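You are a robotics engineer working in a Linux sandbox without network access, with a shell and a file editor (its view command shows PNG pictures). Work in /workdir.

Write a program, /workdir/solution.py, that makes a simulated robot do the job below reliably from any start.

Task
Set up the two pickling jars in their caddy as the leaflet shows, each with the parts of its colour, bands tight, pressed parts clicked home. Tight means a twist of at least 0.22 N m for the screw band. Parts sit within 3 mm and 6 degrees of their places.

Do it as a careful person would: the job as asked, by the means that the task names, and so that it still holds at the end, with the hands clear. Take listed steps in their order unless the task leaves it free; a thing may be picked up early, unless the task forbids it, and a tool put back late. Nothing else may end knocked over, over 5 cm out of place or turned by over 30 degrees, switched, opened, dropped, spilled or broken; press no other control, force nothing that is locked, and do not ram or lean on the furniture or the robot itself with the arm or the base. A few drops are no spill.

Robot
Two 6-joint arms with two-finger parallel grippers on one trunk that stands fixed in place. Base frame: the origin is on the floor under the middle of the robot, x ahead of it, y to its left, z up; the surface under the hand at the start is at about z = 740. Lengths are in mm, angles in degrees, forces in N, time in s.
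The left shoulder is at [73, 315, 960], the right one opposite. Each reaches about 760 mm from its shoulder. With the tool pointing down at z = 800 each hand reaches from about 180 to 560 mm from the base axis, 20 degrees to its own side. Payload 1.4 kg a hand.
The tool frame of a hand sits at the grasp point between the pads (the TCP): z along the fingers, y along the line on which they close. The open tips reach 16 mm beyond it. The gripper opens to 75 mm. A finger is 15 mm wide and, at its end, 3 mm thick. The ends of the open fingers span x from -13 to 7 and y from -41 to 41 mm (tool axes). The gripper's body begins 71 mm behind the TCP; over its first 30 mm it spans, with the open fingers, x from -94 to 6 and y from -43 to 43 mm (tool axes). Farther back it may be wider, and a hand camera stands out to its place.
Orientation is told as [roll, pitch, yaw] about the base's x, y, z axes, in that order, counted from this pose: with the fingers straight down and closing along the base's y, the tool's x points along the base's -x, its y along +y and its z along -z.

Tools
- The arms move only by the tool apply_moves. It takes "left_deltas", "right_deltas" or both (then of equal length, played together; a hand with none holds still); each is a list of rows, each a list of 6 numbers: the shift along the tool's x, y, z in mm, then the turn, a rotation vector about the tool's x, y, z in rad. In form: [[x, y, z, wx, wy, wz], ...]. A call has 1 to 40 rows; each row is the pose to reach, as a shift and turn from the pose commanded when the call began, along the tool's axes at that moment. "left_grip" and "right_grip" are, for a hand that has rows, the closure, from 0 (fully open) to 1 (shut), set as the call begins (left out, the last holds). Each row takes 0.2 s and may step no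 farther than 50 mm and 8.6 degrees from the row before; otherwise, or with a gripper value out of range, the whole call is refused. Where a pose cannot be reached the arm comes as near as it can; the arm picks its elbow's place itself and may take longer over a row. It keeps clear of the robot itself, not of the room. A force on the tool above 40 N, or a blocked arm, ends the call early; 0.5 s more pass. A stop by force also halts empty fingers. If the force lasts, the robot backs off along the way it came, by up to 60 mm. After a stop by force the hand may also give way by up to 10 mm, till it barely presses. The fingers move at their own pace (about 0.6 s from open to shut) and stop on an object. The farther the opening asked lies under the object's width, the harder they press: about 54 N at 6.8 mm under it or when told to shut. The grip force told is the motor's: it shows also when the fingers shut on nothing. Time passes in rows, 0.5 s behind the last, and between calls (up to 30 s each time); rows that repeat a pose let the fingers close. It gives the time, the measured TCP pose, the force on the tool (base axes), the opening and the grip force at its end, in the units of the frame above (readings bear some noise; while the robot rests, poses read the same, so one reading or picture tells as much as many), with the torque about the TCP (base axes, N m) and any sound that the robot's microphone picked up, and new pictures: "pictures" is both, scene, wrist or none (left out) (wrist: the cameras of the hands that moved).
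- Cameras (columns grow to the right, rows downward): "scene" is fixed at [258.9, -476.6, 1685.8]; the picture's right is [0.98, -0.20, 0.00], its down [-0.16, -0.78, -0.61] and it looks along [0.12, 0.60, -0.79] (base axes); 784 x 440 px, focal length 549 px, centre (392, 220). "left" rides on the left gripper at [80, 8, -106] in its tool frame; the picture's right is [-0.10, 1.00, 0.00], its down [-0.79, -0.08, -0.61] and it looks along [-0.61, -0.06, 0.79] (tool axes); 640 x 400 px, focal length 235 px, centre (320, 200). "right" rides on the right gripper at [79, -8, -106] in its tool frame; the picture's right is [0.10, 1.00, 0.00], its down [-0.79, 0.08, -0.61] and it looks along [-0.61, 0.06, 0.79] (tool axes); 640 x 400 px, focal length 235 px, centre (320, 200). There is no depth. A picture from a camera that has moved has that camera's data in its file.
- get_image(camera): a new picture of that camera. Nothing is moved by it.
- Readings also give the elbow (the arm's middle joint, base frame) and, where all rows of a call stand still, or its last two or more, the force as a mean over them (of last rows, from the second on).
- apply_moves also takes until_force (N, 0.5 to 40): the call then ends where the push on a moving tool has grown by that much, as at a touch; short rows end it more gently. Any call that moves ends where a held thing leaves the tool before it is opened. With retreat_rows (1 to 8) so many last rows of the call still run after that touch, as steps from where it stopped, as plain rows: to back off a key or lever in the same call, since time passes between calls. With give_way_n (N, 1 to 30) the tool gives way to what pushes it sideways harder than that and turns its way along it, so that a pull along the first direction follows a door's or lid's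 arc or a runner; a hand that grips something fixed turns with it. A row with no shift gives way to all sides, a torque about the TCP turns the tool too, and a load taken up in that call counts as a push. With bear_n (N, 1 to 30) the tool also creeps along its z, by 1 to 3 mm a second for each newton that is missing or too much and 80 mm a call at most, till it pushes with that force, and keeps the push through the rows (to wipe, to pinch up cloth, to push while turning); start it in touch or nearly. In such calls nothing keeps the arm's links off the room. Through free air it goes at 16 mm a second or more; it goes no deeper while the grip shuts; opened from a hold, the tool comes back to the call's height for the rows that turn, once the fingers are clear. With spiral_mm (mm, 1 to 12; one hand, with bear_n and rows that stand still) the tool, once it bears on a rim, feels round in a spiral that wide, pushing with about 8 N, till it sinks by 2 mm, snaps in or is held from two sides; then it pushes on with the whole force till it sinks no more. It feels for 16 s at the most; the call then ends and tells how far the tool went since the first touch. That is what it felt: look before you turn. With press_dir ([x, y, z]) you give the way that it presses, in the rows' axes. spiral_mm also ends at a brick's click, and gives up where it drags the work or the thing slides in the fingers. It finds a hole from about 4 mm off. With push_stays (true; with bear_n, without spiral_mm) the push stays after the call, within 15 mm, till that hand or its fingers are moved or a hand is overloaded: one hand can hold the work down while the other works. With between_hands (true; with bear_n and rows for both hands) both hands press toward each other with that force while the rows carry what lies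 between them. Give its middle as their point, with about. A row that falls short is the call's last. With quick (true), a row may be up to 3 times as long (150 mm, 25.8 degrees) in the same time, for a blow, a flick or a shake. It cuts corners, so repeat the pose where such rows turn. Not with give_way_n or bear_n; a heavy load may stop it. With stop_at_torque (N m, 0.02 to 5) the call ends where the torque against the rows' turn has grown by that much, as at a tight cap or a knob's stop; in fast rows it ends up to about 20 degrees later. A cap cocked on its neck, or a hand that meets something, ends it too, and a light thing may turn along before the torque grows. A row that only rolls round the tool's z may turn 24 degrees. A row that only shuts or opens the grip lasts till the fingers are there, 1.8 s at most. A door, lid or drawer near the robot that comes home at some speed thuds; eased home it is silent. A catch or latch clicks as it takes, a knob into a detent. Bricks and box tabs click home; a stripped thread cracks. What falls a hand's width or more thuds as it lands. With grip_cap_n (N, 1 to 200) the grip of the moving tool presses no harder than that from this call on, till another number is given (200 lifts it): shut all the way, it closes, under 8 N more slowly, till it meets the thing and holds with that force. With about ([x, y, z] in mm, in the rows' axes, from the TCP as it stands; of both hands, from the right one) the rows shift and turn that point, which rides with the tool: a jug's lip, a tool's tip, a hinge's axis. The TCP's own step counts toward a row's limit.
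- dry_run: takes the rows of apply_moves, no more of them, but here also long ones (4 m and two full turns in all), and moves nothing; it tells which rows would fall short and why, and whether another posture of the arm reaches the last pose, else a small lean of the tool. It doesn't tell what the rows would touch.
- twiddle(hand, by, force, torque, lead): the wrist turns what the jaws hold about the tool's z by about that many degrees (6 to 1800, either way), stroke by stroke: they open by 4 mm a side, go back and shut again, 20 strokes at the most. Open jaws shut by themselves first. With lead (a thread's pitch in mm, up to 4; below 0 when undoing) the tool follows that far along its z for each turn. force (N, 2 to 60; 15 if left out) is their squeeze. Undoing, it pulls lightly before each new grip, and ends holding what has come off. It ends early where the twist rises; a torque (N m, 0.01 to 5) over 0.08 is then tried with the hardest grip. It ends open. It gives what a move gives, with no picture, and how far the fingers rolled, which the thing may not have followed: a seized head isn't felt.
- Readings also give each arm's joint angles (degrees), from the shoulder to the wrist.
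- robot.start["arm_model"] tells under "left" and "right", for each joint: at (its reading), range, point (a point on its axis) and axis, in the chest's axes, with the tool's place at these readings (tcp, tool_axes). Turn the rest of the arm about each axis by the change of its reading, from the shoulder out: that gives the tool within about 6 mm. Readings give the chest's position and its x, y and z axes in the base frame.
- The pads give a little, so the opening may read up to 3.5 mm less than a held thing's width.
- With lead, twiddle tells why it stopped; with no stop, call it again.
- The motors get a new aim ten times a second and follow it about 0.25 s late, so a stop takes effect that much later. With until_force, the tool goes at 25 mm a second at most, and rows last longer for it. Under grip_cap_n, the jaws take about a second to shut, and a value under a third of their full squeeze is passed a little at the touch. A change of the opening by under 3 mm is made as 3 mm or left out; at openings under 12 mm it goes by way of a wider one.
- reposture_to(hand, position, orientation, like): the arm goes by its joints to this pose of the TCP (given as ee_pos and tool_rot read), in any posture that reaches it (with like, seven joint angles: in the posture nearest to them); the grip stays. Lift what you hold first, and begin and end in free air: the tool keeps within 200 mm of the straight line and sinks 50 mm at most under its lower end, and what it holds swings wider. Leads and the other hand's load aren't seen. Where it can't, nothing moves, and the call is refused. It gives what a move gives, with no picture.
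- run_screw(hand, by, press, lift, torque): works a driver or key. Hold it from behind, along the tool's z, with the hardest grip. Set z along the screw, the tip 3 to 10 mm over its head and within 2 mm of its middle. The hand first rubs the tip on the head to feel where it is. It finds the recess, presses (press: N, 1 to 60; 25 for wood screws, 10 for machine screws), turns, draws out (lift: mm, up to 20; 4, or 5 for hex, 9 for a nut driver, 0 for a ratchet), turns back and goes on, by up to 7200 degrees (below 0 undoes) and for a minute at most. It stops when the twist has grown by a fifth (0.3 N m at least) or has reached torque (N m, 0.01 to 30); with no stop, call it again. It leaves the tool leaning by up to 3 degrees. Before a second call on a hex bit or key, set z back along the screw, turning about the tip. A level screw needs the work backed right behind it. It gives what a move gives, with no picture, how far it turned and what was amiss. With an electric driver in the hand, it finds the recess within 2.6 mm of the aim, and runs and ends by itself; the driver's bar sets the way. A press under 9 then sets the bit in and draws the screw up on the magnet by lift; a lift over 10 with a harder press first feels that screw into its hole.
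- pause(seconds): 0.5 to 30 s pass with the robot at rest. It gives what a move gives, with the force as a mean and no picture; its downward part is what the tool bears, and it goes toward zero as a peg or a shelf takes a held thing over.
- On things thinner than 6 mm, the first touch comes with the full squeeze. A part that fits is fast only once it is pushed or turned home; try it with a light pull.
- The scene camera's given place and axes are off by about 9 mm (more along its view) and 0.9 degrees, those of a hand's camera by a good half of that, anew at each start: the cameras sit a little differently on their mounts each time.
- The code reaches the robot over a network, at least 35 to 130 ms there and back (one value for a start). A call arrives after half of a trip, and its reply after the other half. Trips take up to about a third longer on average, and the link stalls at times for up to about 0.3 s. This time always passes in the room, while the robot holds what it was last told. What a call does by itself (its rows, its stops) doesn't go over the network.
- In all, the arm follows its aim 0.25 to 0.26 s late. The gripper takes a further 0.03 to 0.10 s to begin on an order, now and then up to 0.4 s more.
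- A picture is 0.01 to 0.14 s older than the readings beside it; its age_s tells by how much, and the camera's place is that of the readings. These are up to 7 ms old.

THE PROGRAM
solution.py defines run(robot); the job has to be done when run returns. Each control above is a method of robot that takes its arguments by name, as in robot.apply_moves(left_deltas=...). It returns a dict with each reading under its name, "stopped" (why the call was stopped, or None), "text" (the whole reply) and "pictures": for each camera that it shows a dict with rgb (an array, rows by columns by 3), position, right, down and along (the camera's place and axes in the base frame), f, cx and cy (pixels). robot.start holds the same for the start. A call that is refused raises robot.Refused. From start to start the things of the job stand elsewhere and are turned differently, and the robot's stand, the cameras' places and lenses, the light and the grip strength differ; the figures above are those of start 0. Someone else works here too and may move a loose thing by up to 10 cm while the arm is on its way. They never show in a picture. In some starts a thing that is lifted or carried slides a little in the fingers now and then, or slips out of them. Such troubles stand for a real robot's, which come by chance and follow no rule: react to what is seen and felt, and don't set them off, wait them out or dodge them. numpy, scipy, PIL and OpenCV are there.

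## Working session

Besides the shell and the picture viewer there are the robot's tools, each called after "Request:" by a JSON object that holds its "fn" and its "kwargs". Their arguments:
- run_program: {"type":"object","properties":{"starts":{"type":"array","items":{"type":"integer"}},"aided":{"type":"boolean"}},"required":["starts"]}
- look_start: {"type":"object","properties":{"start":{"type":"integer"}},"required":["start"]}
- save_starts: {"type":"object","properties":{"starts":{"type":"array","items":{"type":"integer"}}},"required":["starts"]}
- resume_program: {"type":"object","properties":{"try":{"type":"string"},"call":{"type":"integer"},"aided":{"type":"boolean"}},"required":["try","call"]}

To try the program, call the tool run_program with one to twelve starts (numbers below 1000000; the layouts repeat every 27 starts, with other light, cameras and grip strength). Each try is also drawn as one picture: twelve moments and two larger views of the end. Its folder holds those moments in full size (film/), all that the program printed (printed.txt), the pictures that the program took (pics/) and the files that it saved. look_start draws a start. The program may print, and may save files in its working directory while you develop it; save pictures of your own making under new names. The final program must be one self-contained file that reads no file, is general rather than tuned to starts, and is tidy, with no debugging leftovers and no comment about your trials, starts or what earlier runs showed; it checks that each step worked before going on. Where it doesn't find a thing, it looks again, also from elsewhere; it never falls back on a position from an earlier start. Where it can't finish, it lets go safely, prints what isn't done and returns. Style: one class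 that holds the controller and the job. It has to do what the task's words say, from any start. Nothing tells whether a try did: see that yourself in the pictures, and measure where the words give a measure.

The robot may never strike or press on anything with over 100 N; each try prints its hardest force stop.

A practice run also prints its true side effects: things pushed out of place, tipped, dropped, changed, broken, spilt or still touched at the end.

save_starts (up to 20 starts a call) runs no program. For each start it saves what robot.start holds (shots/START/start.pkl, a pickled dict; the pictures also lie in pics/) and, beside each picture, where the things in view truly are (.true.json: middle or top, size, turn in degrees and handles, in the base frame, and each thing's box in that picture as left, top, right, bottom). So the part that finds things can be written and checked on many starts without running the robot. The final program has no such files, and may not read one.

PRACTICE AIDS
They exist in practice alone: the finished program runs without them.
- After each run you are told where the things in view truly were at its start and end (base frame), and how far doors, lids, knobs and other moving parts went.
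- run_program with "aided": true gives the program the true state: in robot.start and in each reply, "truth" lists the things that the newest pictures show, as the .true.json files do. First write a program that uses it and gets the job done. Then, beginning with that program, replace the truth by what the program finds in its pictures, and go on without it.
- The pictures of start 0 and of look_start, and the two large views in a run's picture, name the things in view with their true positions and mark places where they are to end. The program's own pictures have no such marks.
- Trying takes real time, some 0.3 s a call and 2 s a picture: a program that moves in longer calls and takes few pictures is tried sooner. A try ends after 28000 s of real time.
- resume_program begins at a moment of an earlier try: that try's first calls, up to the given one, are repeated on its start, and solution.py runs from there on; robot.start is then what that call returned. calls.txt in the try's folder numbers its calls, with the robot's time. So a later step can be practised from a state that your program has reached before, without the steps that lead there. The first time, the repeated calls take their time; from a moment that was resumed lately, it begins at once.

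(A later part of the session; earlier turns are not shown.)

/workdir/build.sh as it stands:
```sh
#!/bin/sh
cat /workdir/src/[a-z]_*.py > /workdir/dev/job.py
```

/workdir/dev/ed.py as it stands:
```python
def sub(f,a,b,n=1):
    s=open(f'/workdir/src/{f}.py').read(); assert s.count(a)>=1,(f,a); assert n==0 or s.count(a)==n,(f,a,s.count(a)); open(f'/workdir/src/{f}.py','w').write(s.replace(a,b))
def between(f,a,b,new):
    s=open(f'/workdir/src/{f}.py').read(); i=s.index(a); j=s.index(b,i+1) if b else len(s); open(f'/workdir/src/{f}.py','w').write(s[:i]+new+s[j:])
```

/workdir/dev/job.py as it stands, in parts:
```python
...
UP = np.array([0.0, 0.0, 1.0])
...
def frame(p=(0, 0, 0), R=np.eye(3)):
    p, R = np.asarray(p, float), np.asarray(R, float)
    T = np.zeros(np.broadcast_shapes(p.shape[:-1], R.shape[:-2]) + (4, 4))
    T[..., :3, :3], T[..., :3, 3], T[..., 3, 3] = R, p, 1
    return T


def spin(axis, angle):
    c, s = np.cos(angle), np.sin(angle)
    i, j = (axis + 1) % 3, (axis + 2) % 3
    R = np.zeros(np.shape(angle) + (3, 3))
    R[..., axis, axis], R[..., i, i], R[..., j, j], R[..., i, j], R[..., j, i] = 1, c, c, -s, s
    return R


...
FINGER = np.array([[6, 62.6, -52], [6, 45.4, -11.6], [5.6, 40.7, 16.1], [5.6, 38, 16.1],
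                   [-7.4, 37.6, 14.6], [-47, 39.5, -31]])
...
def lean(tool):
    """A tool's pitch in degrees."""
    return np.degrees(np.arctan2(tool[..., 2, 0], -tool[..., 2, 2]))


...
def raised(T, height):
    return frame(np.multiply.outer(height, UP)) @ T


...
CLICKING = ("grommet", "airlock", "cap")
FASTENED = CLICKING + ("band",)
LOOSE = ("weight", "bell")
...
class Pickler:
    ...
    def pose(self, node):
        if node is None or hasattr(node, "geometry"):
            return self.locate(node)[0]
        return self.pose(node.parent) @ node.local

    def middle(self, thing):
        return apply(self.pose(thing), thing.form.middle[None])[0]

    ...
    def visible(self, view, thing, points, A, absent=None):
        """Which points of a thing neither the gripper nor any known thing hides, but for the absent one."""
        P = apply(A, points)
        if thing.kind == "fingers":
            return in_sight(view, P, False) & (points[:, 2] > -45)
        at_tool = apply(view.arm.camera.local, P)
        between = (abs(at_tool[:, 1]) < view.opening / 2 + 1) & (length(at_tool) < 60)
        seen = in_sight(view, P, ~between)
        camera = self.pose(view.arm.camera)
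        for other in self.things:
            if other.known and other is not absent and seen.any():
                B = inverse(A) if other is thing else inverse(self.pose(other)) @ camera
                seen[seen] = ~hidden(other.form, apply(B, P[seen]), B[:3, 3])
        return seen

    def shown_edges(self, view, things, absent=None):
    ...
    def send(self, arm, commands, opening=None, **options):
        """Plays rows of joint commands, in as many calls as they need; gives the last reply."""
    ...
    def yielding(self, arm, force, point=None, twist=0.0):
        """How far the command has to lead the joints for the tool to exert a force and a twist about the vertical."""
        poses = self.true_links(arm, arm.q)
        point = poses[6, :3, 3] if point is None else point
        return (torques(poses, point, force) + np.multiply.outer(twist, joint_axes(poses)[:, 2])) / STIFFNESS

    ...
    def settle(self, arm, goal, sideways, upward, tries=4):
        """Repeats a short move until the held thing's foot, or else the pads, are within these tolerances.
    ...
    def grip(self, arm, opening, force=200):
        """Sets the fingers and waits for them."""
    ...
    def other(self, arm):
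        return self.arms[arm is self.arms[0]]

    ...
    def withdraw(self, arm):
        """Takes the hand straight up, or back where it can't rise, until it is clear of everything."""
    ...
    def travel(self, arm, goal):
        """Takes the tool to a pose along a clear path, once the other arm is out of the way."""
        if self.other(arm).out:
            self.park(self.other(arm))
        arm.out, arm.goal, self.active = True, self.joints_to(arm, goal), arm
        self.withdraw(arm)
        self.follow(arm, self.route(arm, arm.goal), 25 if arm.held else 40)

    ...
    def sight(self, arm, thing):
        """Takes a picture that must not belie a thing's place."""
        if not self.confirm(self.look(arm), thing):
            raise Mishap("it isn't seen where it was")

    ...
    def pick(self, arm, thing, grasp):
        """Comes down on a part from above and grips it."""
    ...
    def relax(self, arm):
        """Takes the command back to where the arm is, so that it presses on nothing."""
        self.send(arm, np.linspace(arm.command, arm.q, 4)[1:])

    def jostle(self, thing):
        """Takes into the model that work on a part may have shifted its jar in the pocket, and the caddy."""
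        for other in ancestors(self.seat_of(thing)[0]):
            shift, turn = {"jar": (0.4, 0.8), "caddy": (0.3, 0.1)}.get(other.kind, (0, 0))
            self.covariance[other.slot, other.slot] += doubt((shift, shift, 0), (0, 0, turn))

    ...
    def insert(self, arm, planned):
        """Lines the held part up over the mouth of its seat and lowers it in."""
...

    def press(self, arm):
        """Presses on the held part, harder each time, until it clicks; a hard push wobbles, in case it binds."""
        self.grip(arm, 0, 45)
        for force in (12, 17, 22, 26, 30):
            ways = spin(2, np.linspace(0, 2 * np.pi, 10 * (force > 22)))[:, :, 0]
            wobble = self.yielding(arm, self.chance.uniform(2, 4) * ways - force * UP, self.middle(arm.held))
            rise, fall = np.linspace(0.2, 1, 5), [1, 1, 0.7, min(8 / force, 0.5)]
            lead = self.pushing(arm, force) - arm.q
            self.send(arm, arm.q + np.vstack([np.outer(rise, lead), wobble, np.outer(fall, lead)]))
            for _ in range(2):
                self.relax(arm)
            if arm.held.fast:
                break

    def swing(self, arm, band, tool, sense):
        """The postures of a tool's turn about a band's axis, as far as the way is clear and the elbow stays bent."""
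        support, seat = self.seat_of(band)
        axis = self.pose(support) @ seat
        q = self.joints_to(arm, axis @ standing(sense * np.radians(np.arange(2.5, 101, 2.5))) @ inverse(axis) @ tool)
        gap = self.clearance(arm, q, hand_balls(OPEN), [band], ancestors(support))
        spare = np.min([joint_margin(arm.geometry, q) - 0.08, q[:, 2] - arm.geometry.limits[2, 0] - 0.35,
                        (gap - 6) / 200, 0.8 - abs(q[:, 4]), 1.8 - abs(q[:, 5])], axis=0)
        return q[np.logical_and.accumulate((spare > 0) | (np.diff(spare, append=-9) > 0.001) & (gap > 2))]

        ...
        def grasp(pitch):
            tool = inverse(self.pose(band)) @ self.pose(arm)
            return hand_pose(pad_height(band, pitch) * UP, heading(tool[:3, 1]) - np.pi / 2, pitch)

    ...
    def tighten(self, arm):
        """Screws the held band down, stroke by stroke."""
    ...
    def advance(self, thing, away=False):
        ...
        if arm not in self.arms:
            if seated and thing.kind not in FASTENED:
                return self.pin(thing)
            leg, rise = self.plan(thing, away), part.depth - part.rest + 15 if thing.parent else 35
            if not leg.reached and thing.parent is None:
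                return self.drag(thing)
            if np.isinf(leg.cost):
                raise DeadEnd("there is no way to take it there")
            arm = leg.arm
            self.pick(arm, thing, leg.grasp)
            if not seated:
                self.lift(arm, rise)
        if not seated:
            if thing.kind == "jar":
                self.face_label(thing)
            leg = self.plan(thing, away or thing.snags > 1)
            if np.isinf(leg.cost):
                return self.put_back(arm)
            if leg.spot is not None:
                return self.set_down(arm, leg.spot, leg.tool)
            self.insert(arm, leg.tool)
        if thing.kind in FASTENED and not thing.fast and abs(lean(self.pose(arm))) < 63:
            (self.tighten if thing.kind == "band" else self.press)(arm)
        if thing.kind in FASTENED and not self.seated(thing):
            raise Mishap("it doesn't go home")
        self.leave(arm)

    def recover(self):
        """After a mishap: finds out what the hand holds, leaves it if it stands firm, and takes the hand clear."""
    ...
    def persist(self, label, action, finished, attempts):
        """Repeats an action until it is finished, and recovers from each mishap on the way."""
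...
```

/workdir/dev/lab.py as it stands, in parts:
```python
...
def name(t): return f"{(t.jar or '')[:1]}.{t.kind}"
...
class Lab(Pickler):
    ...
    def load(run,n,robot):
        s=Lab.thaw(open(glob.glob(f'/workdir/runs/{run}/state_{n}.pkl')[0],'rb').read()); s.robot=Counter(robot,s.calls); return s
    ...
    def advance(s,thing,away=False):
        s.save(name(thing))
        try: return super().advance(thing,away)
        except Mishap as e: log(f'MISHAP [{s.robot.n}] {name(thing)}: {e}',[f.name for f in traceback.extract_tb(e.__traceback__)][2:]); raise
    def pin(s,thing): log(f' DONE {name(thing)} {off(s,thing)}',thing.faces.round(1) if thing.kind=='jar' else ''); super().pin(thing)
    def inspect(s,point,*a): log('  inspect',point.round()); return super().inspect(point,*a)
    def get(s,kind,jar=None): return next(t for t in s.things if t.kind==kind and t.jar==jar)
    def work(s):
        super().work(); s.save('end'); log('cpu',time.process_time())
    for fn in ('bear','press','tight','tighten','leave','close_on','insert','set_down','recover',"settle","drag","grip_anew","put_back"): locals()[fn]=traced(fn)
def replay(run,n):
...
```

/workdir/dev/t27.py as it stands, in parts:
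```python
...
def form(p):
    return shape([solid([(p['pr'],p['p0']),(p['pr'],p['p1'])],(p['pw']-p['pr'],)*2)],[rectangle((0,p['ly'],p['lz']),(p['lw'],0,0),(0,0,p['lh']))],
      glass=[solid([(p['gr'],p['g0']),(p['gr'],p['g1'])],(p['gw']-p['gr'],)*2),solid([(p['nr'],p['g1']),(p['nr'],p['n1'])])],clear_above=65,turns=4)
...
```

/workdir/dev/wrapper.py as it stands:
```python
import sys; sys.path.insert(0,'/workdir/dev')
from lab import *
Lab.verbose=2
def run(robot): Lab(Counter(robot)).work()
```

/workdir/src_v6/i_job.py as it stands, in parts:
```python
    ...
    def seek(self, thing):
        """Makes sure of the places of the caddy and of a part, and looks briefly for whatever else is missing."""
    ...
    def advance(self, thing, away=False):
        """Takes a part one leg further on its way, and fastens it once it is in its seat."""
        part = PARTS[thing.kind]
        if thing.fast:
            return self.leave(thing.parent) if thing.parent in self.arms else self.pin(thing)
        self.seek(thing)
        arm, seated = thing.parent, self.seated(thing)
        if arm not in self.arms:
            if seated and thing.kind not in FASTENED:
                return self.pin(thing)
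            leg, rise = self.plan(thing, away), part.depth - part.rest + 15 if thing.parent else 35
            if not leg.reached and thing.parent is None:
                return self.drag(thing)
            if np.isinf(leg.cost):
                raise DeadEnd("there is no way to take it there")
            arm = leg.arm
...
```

View /workdir/v/a.png

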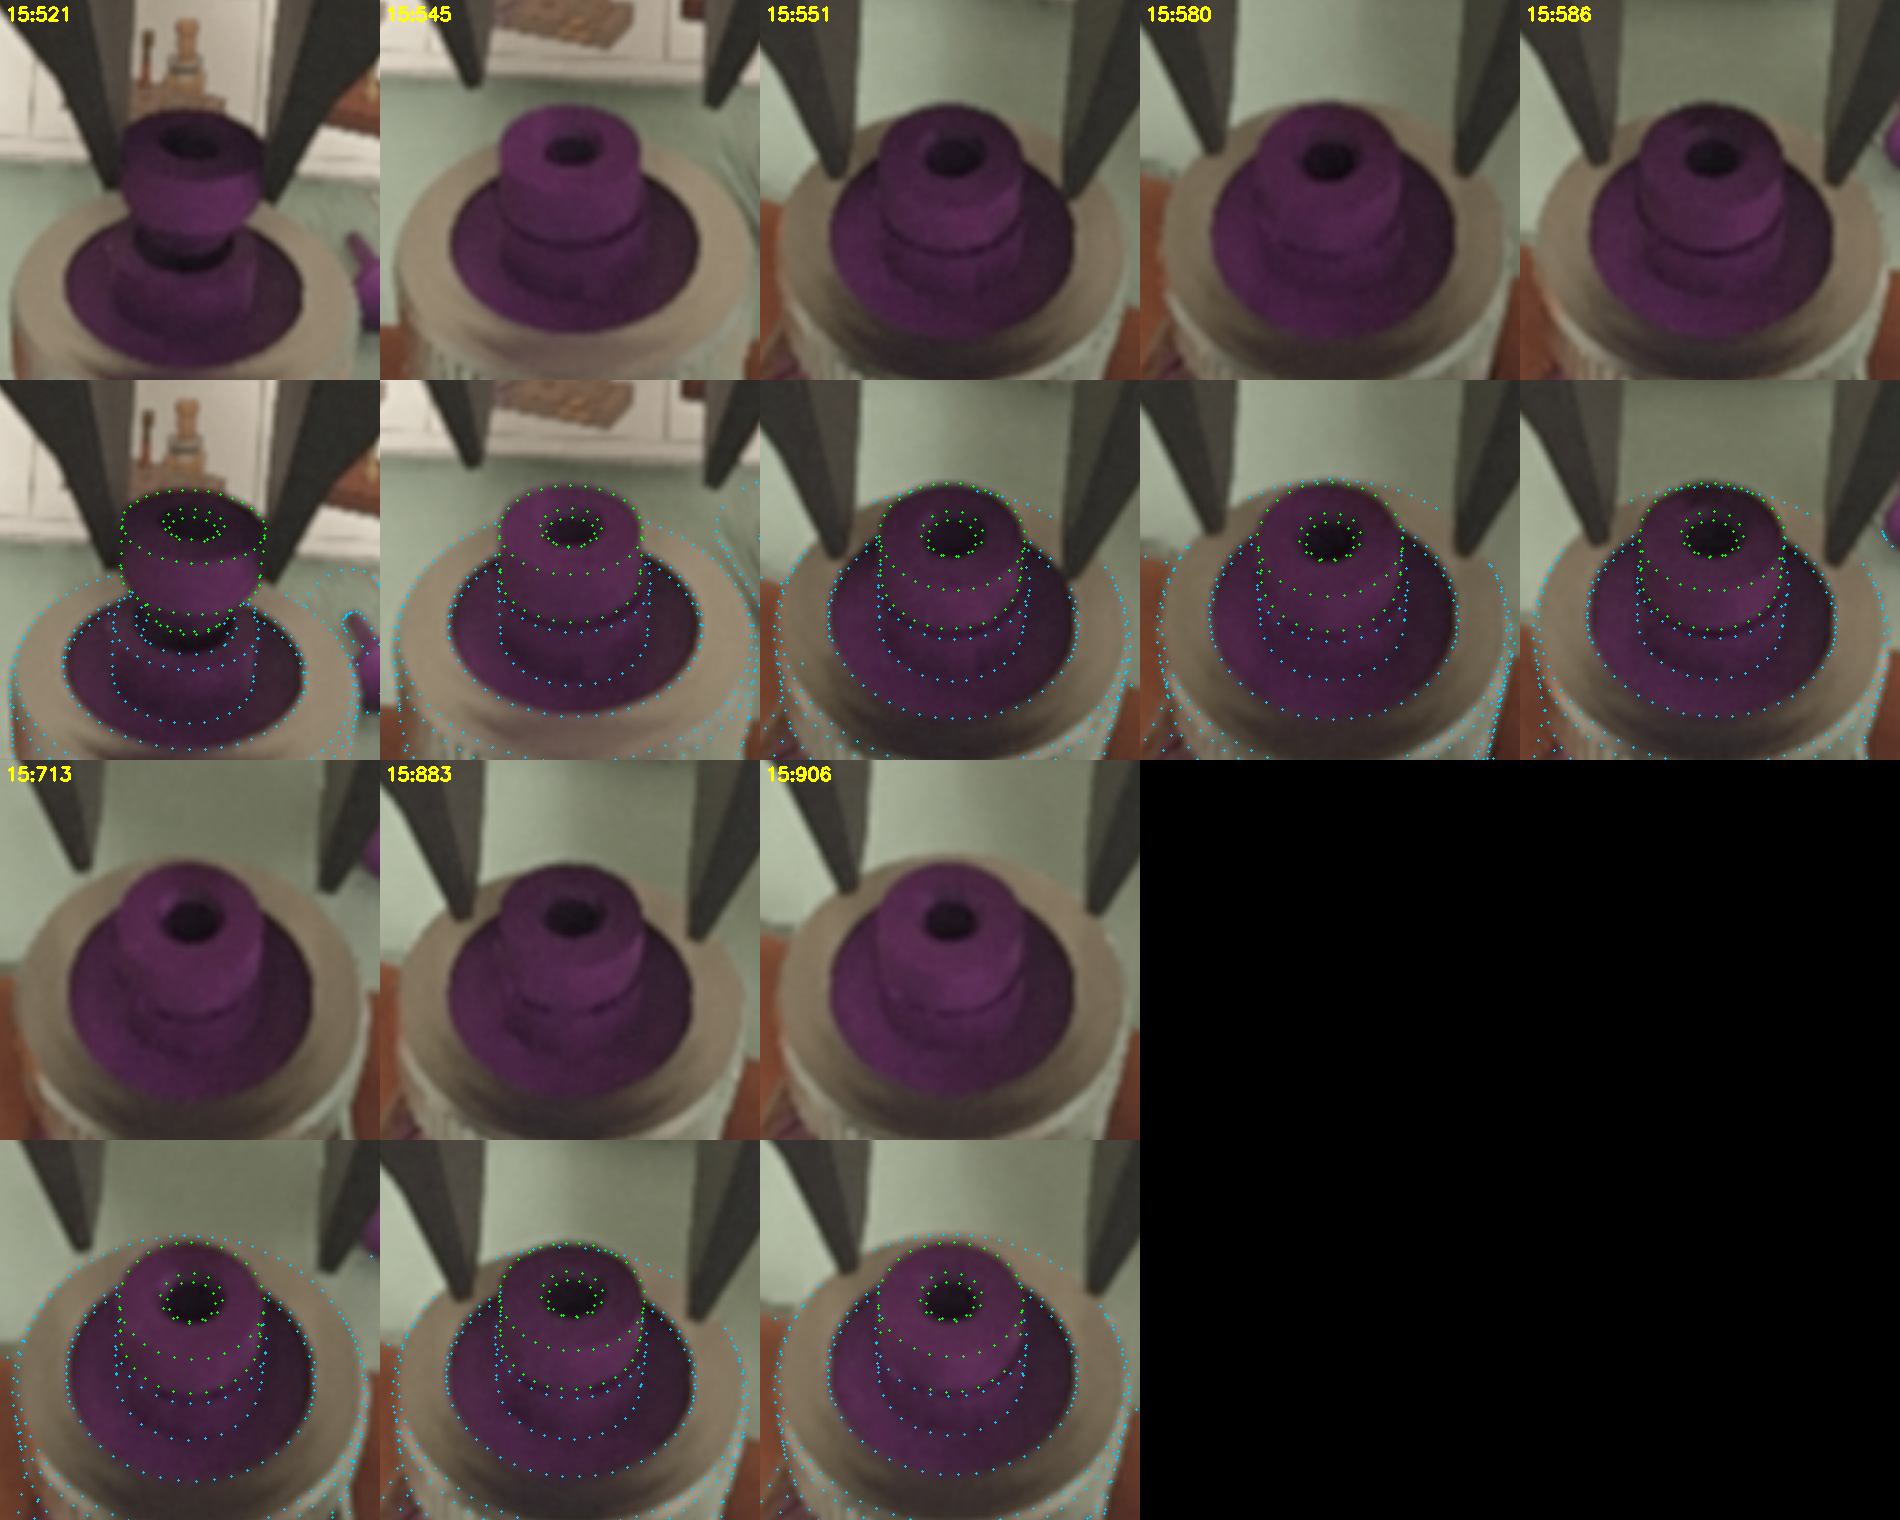

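```bash
cd /workdir/dev; python3 - <<'E'
from ed import *
between('h_work','''    def press(self, arm):''','''    def swing(''','''    def press(self, arm, thing):
        """Presses on a part, harder each time, until it clicks; a hard push wobbles, in case it binds."""
        for force in (12, 17, 22, 26, 30):
            ways = spin(2, np.linspace(0, 2 * np.pi, 10 * (force > 22)))[:, :, 0]
            wobble = self.yielding(arm, self.chance.uniform(2, 4) * ways - force * UP, self.middle(thing))
            rise, fall = np.linspace(0.2, 1, 5), [1, 1, 0.7, min(8 / force, 0.5)]
            lead = self.yielding(arm, -force * UP, self.middle(thing))
            self.send(arm, arm.q + np.vstack([np.outer(rise, lead), wobble, np.outer(fall, lead)]))
            for _ in range(2):
                self.relax(arm)
            if thing.fast:
                break

    def poke(self, arm, thing, grasp):
        """Presses a part home with the fingertips on its top, where no grip can cock it or lever it out again."""
        tip = min(FINGER[3:5] * [1, 0, 1], key=lambda corner: grasp[2, :3] @ corner)
        touch = frame(thing.form.height * UP, grasp[:3, :3]) @ frame(-tip)
        self.send(arm, [arm.command] * 2, 13)
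        self.travel(arm, raised(self.pose(thing) @ touch, 25))
        self.sight(arm, thing)
        self.settle(arm, raised(self.pose(thing) @ touch, 5), 1.0, 2)
        self.sight(arm, thing)
        self.settle(arm, raised(self.pose(thing) @ touch, 1), 1.0, 1.5)
        self.press(arm, thing)
        self.jostle(thing)
        self.withdraw(arm)

''')
sub('i_job','''            arm = leg.arm
            self.pick(arm, thing, leg.grasp)
''','''            arm = leg.arm
            if seated and thing.kind in FLAT_TOPPED:
                return self.poke(arm, thing, leg.grasp)
            self.pick(arm, thing, leg.grasp)
''')
sub('i_job','''        if thing.kind in FASTENED and not thing.fast and abs(lean(self.pose(arm))) < 63:
            (self.tighten if thing.kind == "band" else self.press)(arm)
''','''        if thing.kind in FASTENED and not thing.fast and abs(lean(self.pose(arm))) < 63:
            if thing.kind == "band":
                self.tighten(arm)
            elif thing.kind not in FLAT_TOPPED:
                self.grip(arm, 0, 45)
                self.press(arm, thing)
''')
sub('e_model','''FASTENED = CLICKING''','''FLAT_TOPPED = ("grommet", "cap")
FASTENED = CLICKING''')
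E
cd ..; ./build.sh; sed -i "s/'bear','press',/'bear','press','poke',/" dev/lab.py; cat > solution.py <<'E'
import sys; sys.path.insert(0,'/workdir/dev')
from lab import *
Lab.verbose=2
def run(robot):
    s=Lab.load('048_start115',545,robot)
    for t in (s.get('grommet','purple'),s.get('grommet','orange')):
        s.persist(name(t),lambda: s.advance(t),lambda: t.done,5)
E
```

```text
(no output)
```

Request:
{"fn": "resume_program", "kwargs": {"try": "048_start115", "call": 545}}

```text
start 115: the program ran to its end; ended at 1019 s after 61 calls; force stops 0; side effects: none; picture: runs/049_start115/film.png
truly, at the start (base frame, mm): jar caddy middle [435.0, -173.0, 757.0], turned 92.0 degrees; cabbage jar middle [572.0, 184.0, 791.0], turned -51.0 degrees; pickle weight middle [582.0, -59.0, 754.0], turned -40.0 degrees; purple jar lid middle [673.0, 79.0, 749.0], turned -39.0 degrees; float bell middle [315.0, 113.0, 755.0], turned -176.0 degrees; carrot jar middle [570.0, -408.0, 791.0], turned -179.0 degrees; pickle weight middle [386.0, 7.0, 754.0], turned -12.0 degrees; orange jar lid middle [419.0, -374.0, 749.0], turned -178.0 degrees; float bell middle [504.0, -368.0, 755.0], turned -173.0 degrees; wooden tamper middle [320.0, -331.0, 803.0], turned -67.0 degrees; screw band middle [271.0, -208.0, 747.0], turned -110.0 degrees; purple grommet middle [516.0, 28.0, 748.0], turned 13.0 degrees; purple airlock middle [573.0, -306.0, 756.0], turned -162.0 degrees; purple dust cap middle [315.0, -86.0, 747.0], turned -144.0 degrees; screw band middle [437.0, -590.0, 747.0], turned -130.0 degrees; orange grommet middle [260.0, -346.0, 748.0], turned 75.0 degrees
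truly, at the end (base frame, mm): jar caddy middle [435.0, -173.0, 757.0], turned 92.0 degrees; cabbage jar middle [438.0, -241.0, 801.0], turned 90.0 degrees; pickle weight middle [438.0, -241.0, 837.0], turned 7.0 degrees; purple jar lid middle [438.0, -240.0, 856.0], turned -69.0 degrees; float bell middle [315.0, 113.0, 755.0], turned -176.0 degrees; carrot jar middle [433.0, -105.0, 801.0], turned 90.0 degrees; pickle weight middle [433.0, -105.0, 837.0], turned -27.0 degrees; orange jar lid middle [432.0, -105.0, 856.0], turned -163.0 degrees; float bell middle [504.0, -368.0, 755.0], turned -173.0 degrees; wooden tamper middle [320.0, -331.0, 803.0], turned -67.0 degrees; screw band middle [433.0, -105.0, 849.0], turned -174.0 degrees; purple grommet middle [438.0, -240.0, 866.0], turned -7.0 degrees; purple airlock middle [573.0, -306.0, 756.0], turned -162.0 degrees; purple dust cap middle [315.0, -86.0, 747.0], turned -144.0 degrees; screw band middle [438.0, -241.0, 849.0], turned -178.0 degrees; orange grommet middle [432.0, -105.0, 866.0], turned -142.0 degrees
```

```bash
cd /workdir; grep -v "glide" runs/049_start115/log.txt | cut -c1-200
```

```text
== p.grommet at call 545 t 0 real 75565
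 plan p.grommet right cost 4.2 [ 434. -242.  884.] yaw 16 lean -10 -> seat [ 432. -242.  885.] yaw 0 lean -10 (0.1s)
   look 548: p.lid!(39,1.00,0.25) p.band(212,0.97,0.75) p.grommet(73,1.00,0.70)
  settle [548-552] 1.0 2  F [-0.9  0.1 -0.4] Mz 0.02 w 13.0
   look 553: p.lid!(43,1.00,0.28) p.band(214,0.95,0.71) p.grommet(69,0.96,0.63)
  settle [553-557] 1.0 1.5  F [ 1.  -0.2  2.8] Mz 0.0 w 13.0
   [561] heard: snap
  press [557-563]  F [-0.2  1.4  1.3] Mz 0.01 w 13.0
  poke [545-564]  F [-0.4  0.9  0.3] Mz 0.01 w 13.0
== p.grommet at call 564 t 954.5 real 75614
 DONE p.grommet [ 0.1  0.9 -0.4] tilt 0.4 
== o.grommet at call 564 t 954.5 real 75614
 plan o.grommet right cost 5.2 [ 258. -348.  766.] yaw -120 lean -5 -> seat [ 428. -106.  884.] yaw 16 lean -5 (0.1s)
   look 568: o.grommet(72,0.74,0.82) .tamper(225,0.95,0.58) .holder(151,0.73,0.62)
  settle [568-569] 3 10  F [ 0.  -0.6  0.4] Mz 0.01 w 38.0
   look 571: o.grommet(82,0.45,0.83) .tamper(284,0.87,0.56) .holder(171,0.58,0.67)
  settle [571-572] 1.0 0.9 6  F [0.2 0.  0.4] Mz 0.01 w 38.0
  close_on [571-574]  F [ 0.4 -0.1  0.1] Mz 0.04 w 17.3
   look 576: o.grommet(62,0.21,0.53) .tamper(229,0.94,0.59) .holder(150,0.79,0.69)
 plan o.grommet right cost 3.6 held -> seat [ 428. -106.  882.] yaw 16 lean -5 (0.0s)
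   look 579: p.lid!(33,1.00,0.29) o.lid(79,1.00,0.60) o.band(196,0.84,0.74) o.grommet(62,0.83,0.49) off [ 1.3 -2.6 24.5] tilt 0.4
  settle [579-580] 2 4 off [ 0.3 -1.  14.2] tilt 0.4 F [ 1.1  0.3 -0.6] Mz -0.01 w 20.0
  settle [580-584] 0.7 1.5 off [-0.4 -0.7 10. ] tilt 0.2 F [ 0.4 -0.4 -0.7] Mz 0.0 w 20.4
   look 585: p.lid!(33,1.00,0.27) o.lid(59,1.00,0.45) o.band(185,0.80,0.78) o.grommet(86,0.92,0.70) off [-0.1 -0.8  9.7] tilt 0.3
  bear [586-588] 3 off [-0.  -1.1  0.3] tilt 0.1 F [-0.9 -1.  -0.1] Mz 0.02 w 20.4
  bear [588-590] 6 off [-0.1 -1.1  0.1] tilt 0.1 F [0.3 0.1 3. ] Mz 0.05 w 20.4
  insert [576-590] off [-0.1 -1.1  0.1] tilt 0.1 F [0.3 0.1 3. ] Mz 0.05 w 20.4
   look 594: p.lid!(33,1.00,0.34) o.lid!(38,1.00,0.26) o.band(201,0.75,0.78) o.grommet(72,1.00,0.65)
  leave [590-594]  F [-0.1 -0.9 -1. ] Mz 0.04 w 32.3
== o.grommet at call 594 t 1004.2 real 75714
 plan o.grommet right cost 3.4 [ 426. -106.  886.] yaw 16 lean -11 -> seat [ 426. -106.  885.] yaw 15 lean -10 (0.1s)
   look 598: p.lid!(33,1.00,0.26) o.lid!(38,1.00,0.32) o.band(209,0.82,0.75) o.grommet(72,1.00,0.70)
  settle [598-600] 1.0 2  F [0.8 0.5 0.9] Mz -0.01 w 13.3
   look 601: p.lid!(33,1.00,0.25) o.lid!(43,1.00,0.34) o.band(208,0.83,0.77) o.grommet(68,0.99,0.67)
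  settle [601-602] 1.0 1.5  F [0.7 0.4 1.2] Mz -0.01 w 13.3
   [603] heard: snap
  press [602-605]  F [-1.5  0.5  0.9] Mz -0.02 w 13.3
  poke [594-606]  F [-1.1 -0.7 -1.6] Mz -0.01 w 13.3
== o.grommet at call 606 t 1018.6 real 75739
 DONE o.grommet [ 0.  -0.3  1.1] tilt 1.2 
```

```bash
cd /workdir/dev; python3 - <<'E'
from ed import *
sub('i_job','''        self.seek(thing)
        arm, seated = thing.parent, self.seated(thing)
''','''        for other in self.things:
            if other.parent is thing and other.kind in CLICKING and thing.kind in CLICKING:
                return self.advance(other)
        self.seek(thing)
        arm, seated = thing.parent, self.seated(thing)
''')
sub('i_job','''            if seated and thing.kind in FLAT_TOPPED:
                return self.poke(arm, thing, leg.grasp)
''','''            if seated and thing.kind in FLAT_TOPPED and thing.snags < 3:
                thing.snags += 1
                return self.poke(arm, thing, leg.grasp)
''')
sub('i_job','''            elif thing.kind not in FLAT_TOPPED:
''','''            elif seated or thing.kind not in FLAT_TOPPED:
''')
sub('i_job','''        """Takes a part one leg further on its way, and fastens it once it is in its seat."""
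''','''        """Takes a part one leg further on its way, and fastens it once it is in its seat.

        A push fit that has come loose under another is pressed by way of that one.
        """
''')
E
cd ..; ./build.sh; sed -n '/def advance/,/def recover/p' src/i_job.py; cp dev/wrapper.py solution.py
```

```text
    def advance(self, thing, away=False):
        """Takes a part one leg further on its way, and fastens it once it is in its seat.

        A push fit that has come loose under another is pressed by way of that one.
        """
        part = PARTS[thing.kind]
        if thing.fast:
            return self.leave(thing.parent) if thing.parent in self.arms else self.pin(thing)
        for other in self.things:
            if other.parent is thing and other.kind in CLICKING and thing.kind in CLICKING:
                return self.advance(other)
        self.seek(thing)
        arm, seated = thing.parent, self.seated(thing)
        if arm not in self.arms:
            if seated and thing.kind not in FASTENED:
                return self.pin(thing)
            leg, rise = self.plan(thing, away), part.depth - part.rest + 15 if thing.parent else 35
            if not leg.reached and thing.parent is None:
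                return self.drag(thing)
            if np.isinf(leg.cost):
                raise DeadEnd("there is no way to take it there")
            arm = leg.arm
            if seated and thing.kind in FLAT_TOPPED and thing.snags < 3:
                thing.snags += 1
                return self.poke(arm, thing, leg.grasp)
            self.pick(arm, thing, leg.grasp)
            if not seated:
                self.lift(arm, rise)
        if not seated:
            if thing.kind == "jar":
                self.face_label(thing)
            leg = self.plan(thing, away or thing.snags > 1)
            if np.isinf(leg.cost):
                return self.put_back(arm)
            if leg.spot is not None:
                return self.set_down(arm, leg.spot, leg.tool)
            self.insert(arm, leg.tool)
        if thing.kind in FASTENED and not thing.fast and abs(lean(self.pose(arm))) < 63:
            if thing.kind == "band":
                self.tighten(arm)
            elif seated or thing.kind not in FLAT_TOPPED:
                self.grip(arm, 0, 45)
                self.press(arm, thing)
        if thing.kind in FASTENED and not self.seated(thing):
            raise Mishap("it doesn't go home")
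        self.leave(arm)

    def recover(self):
```

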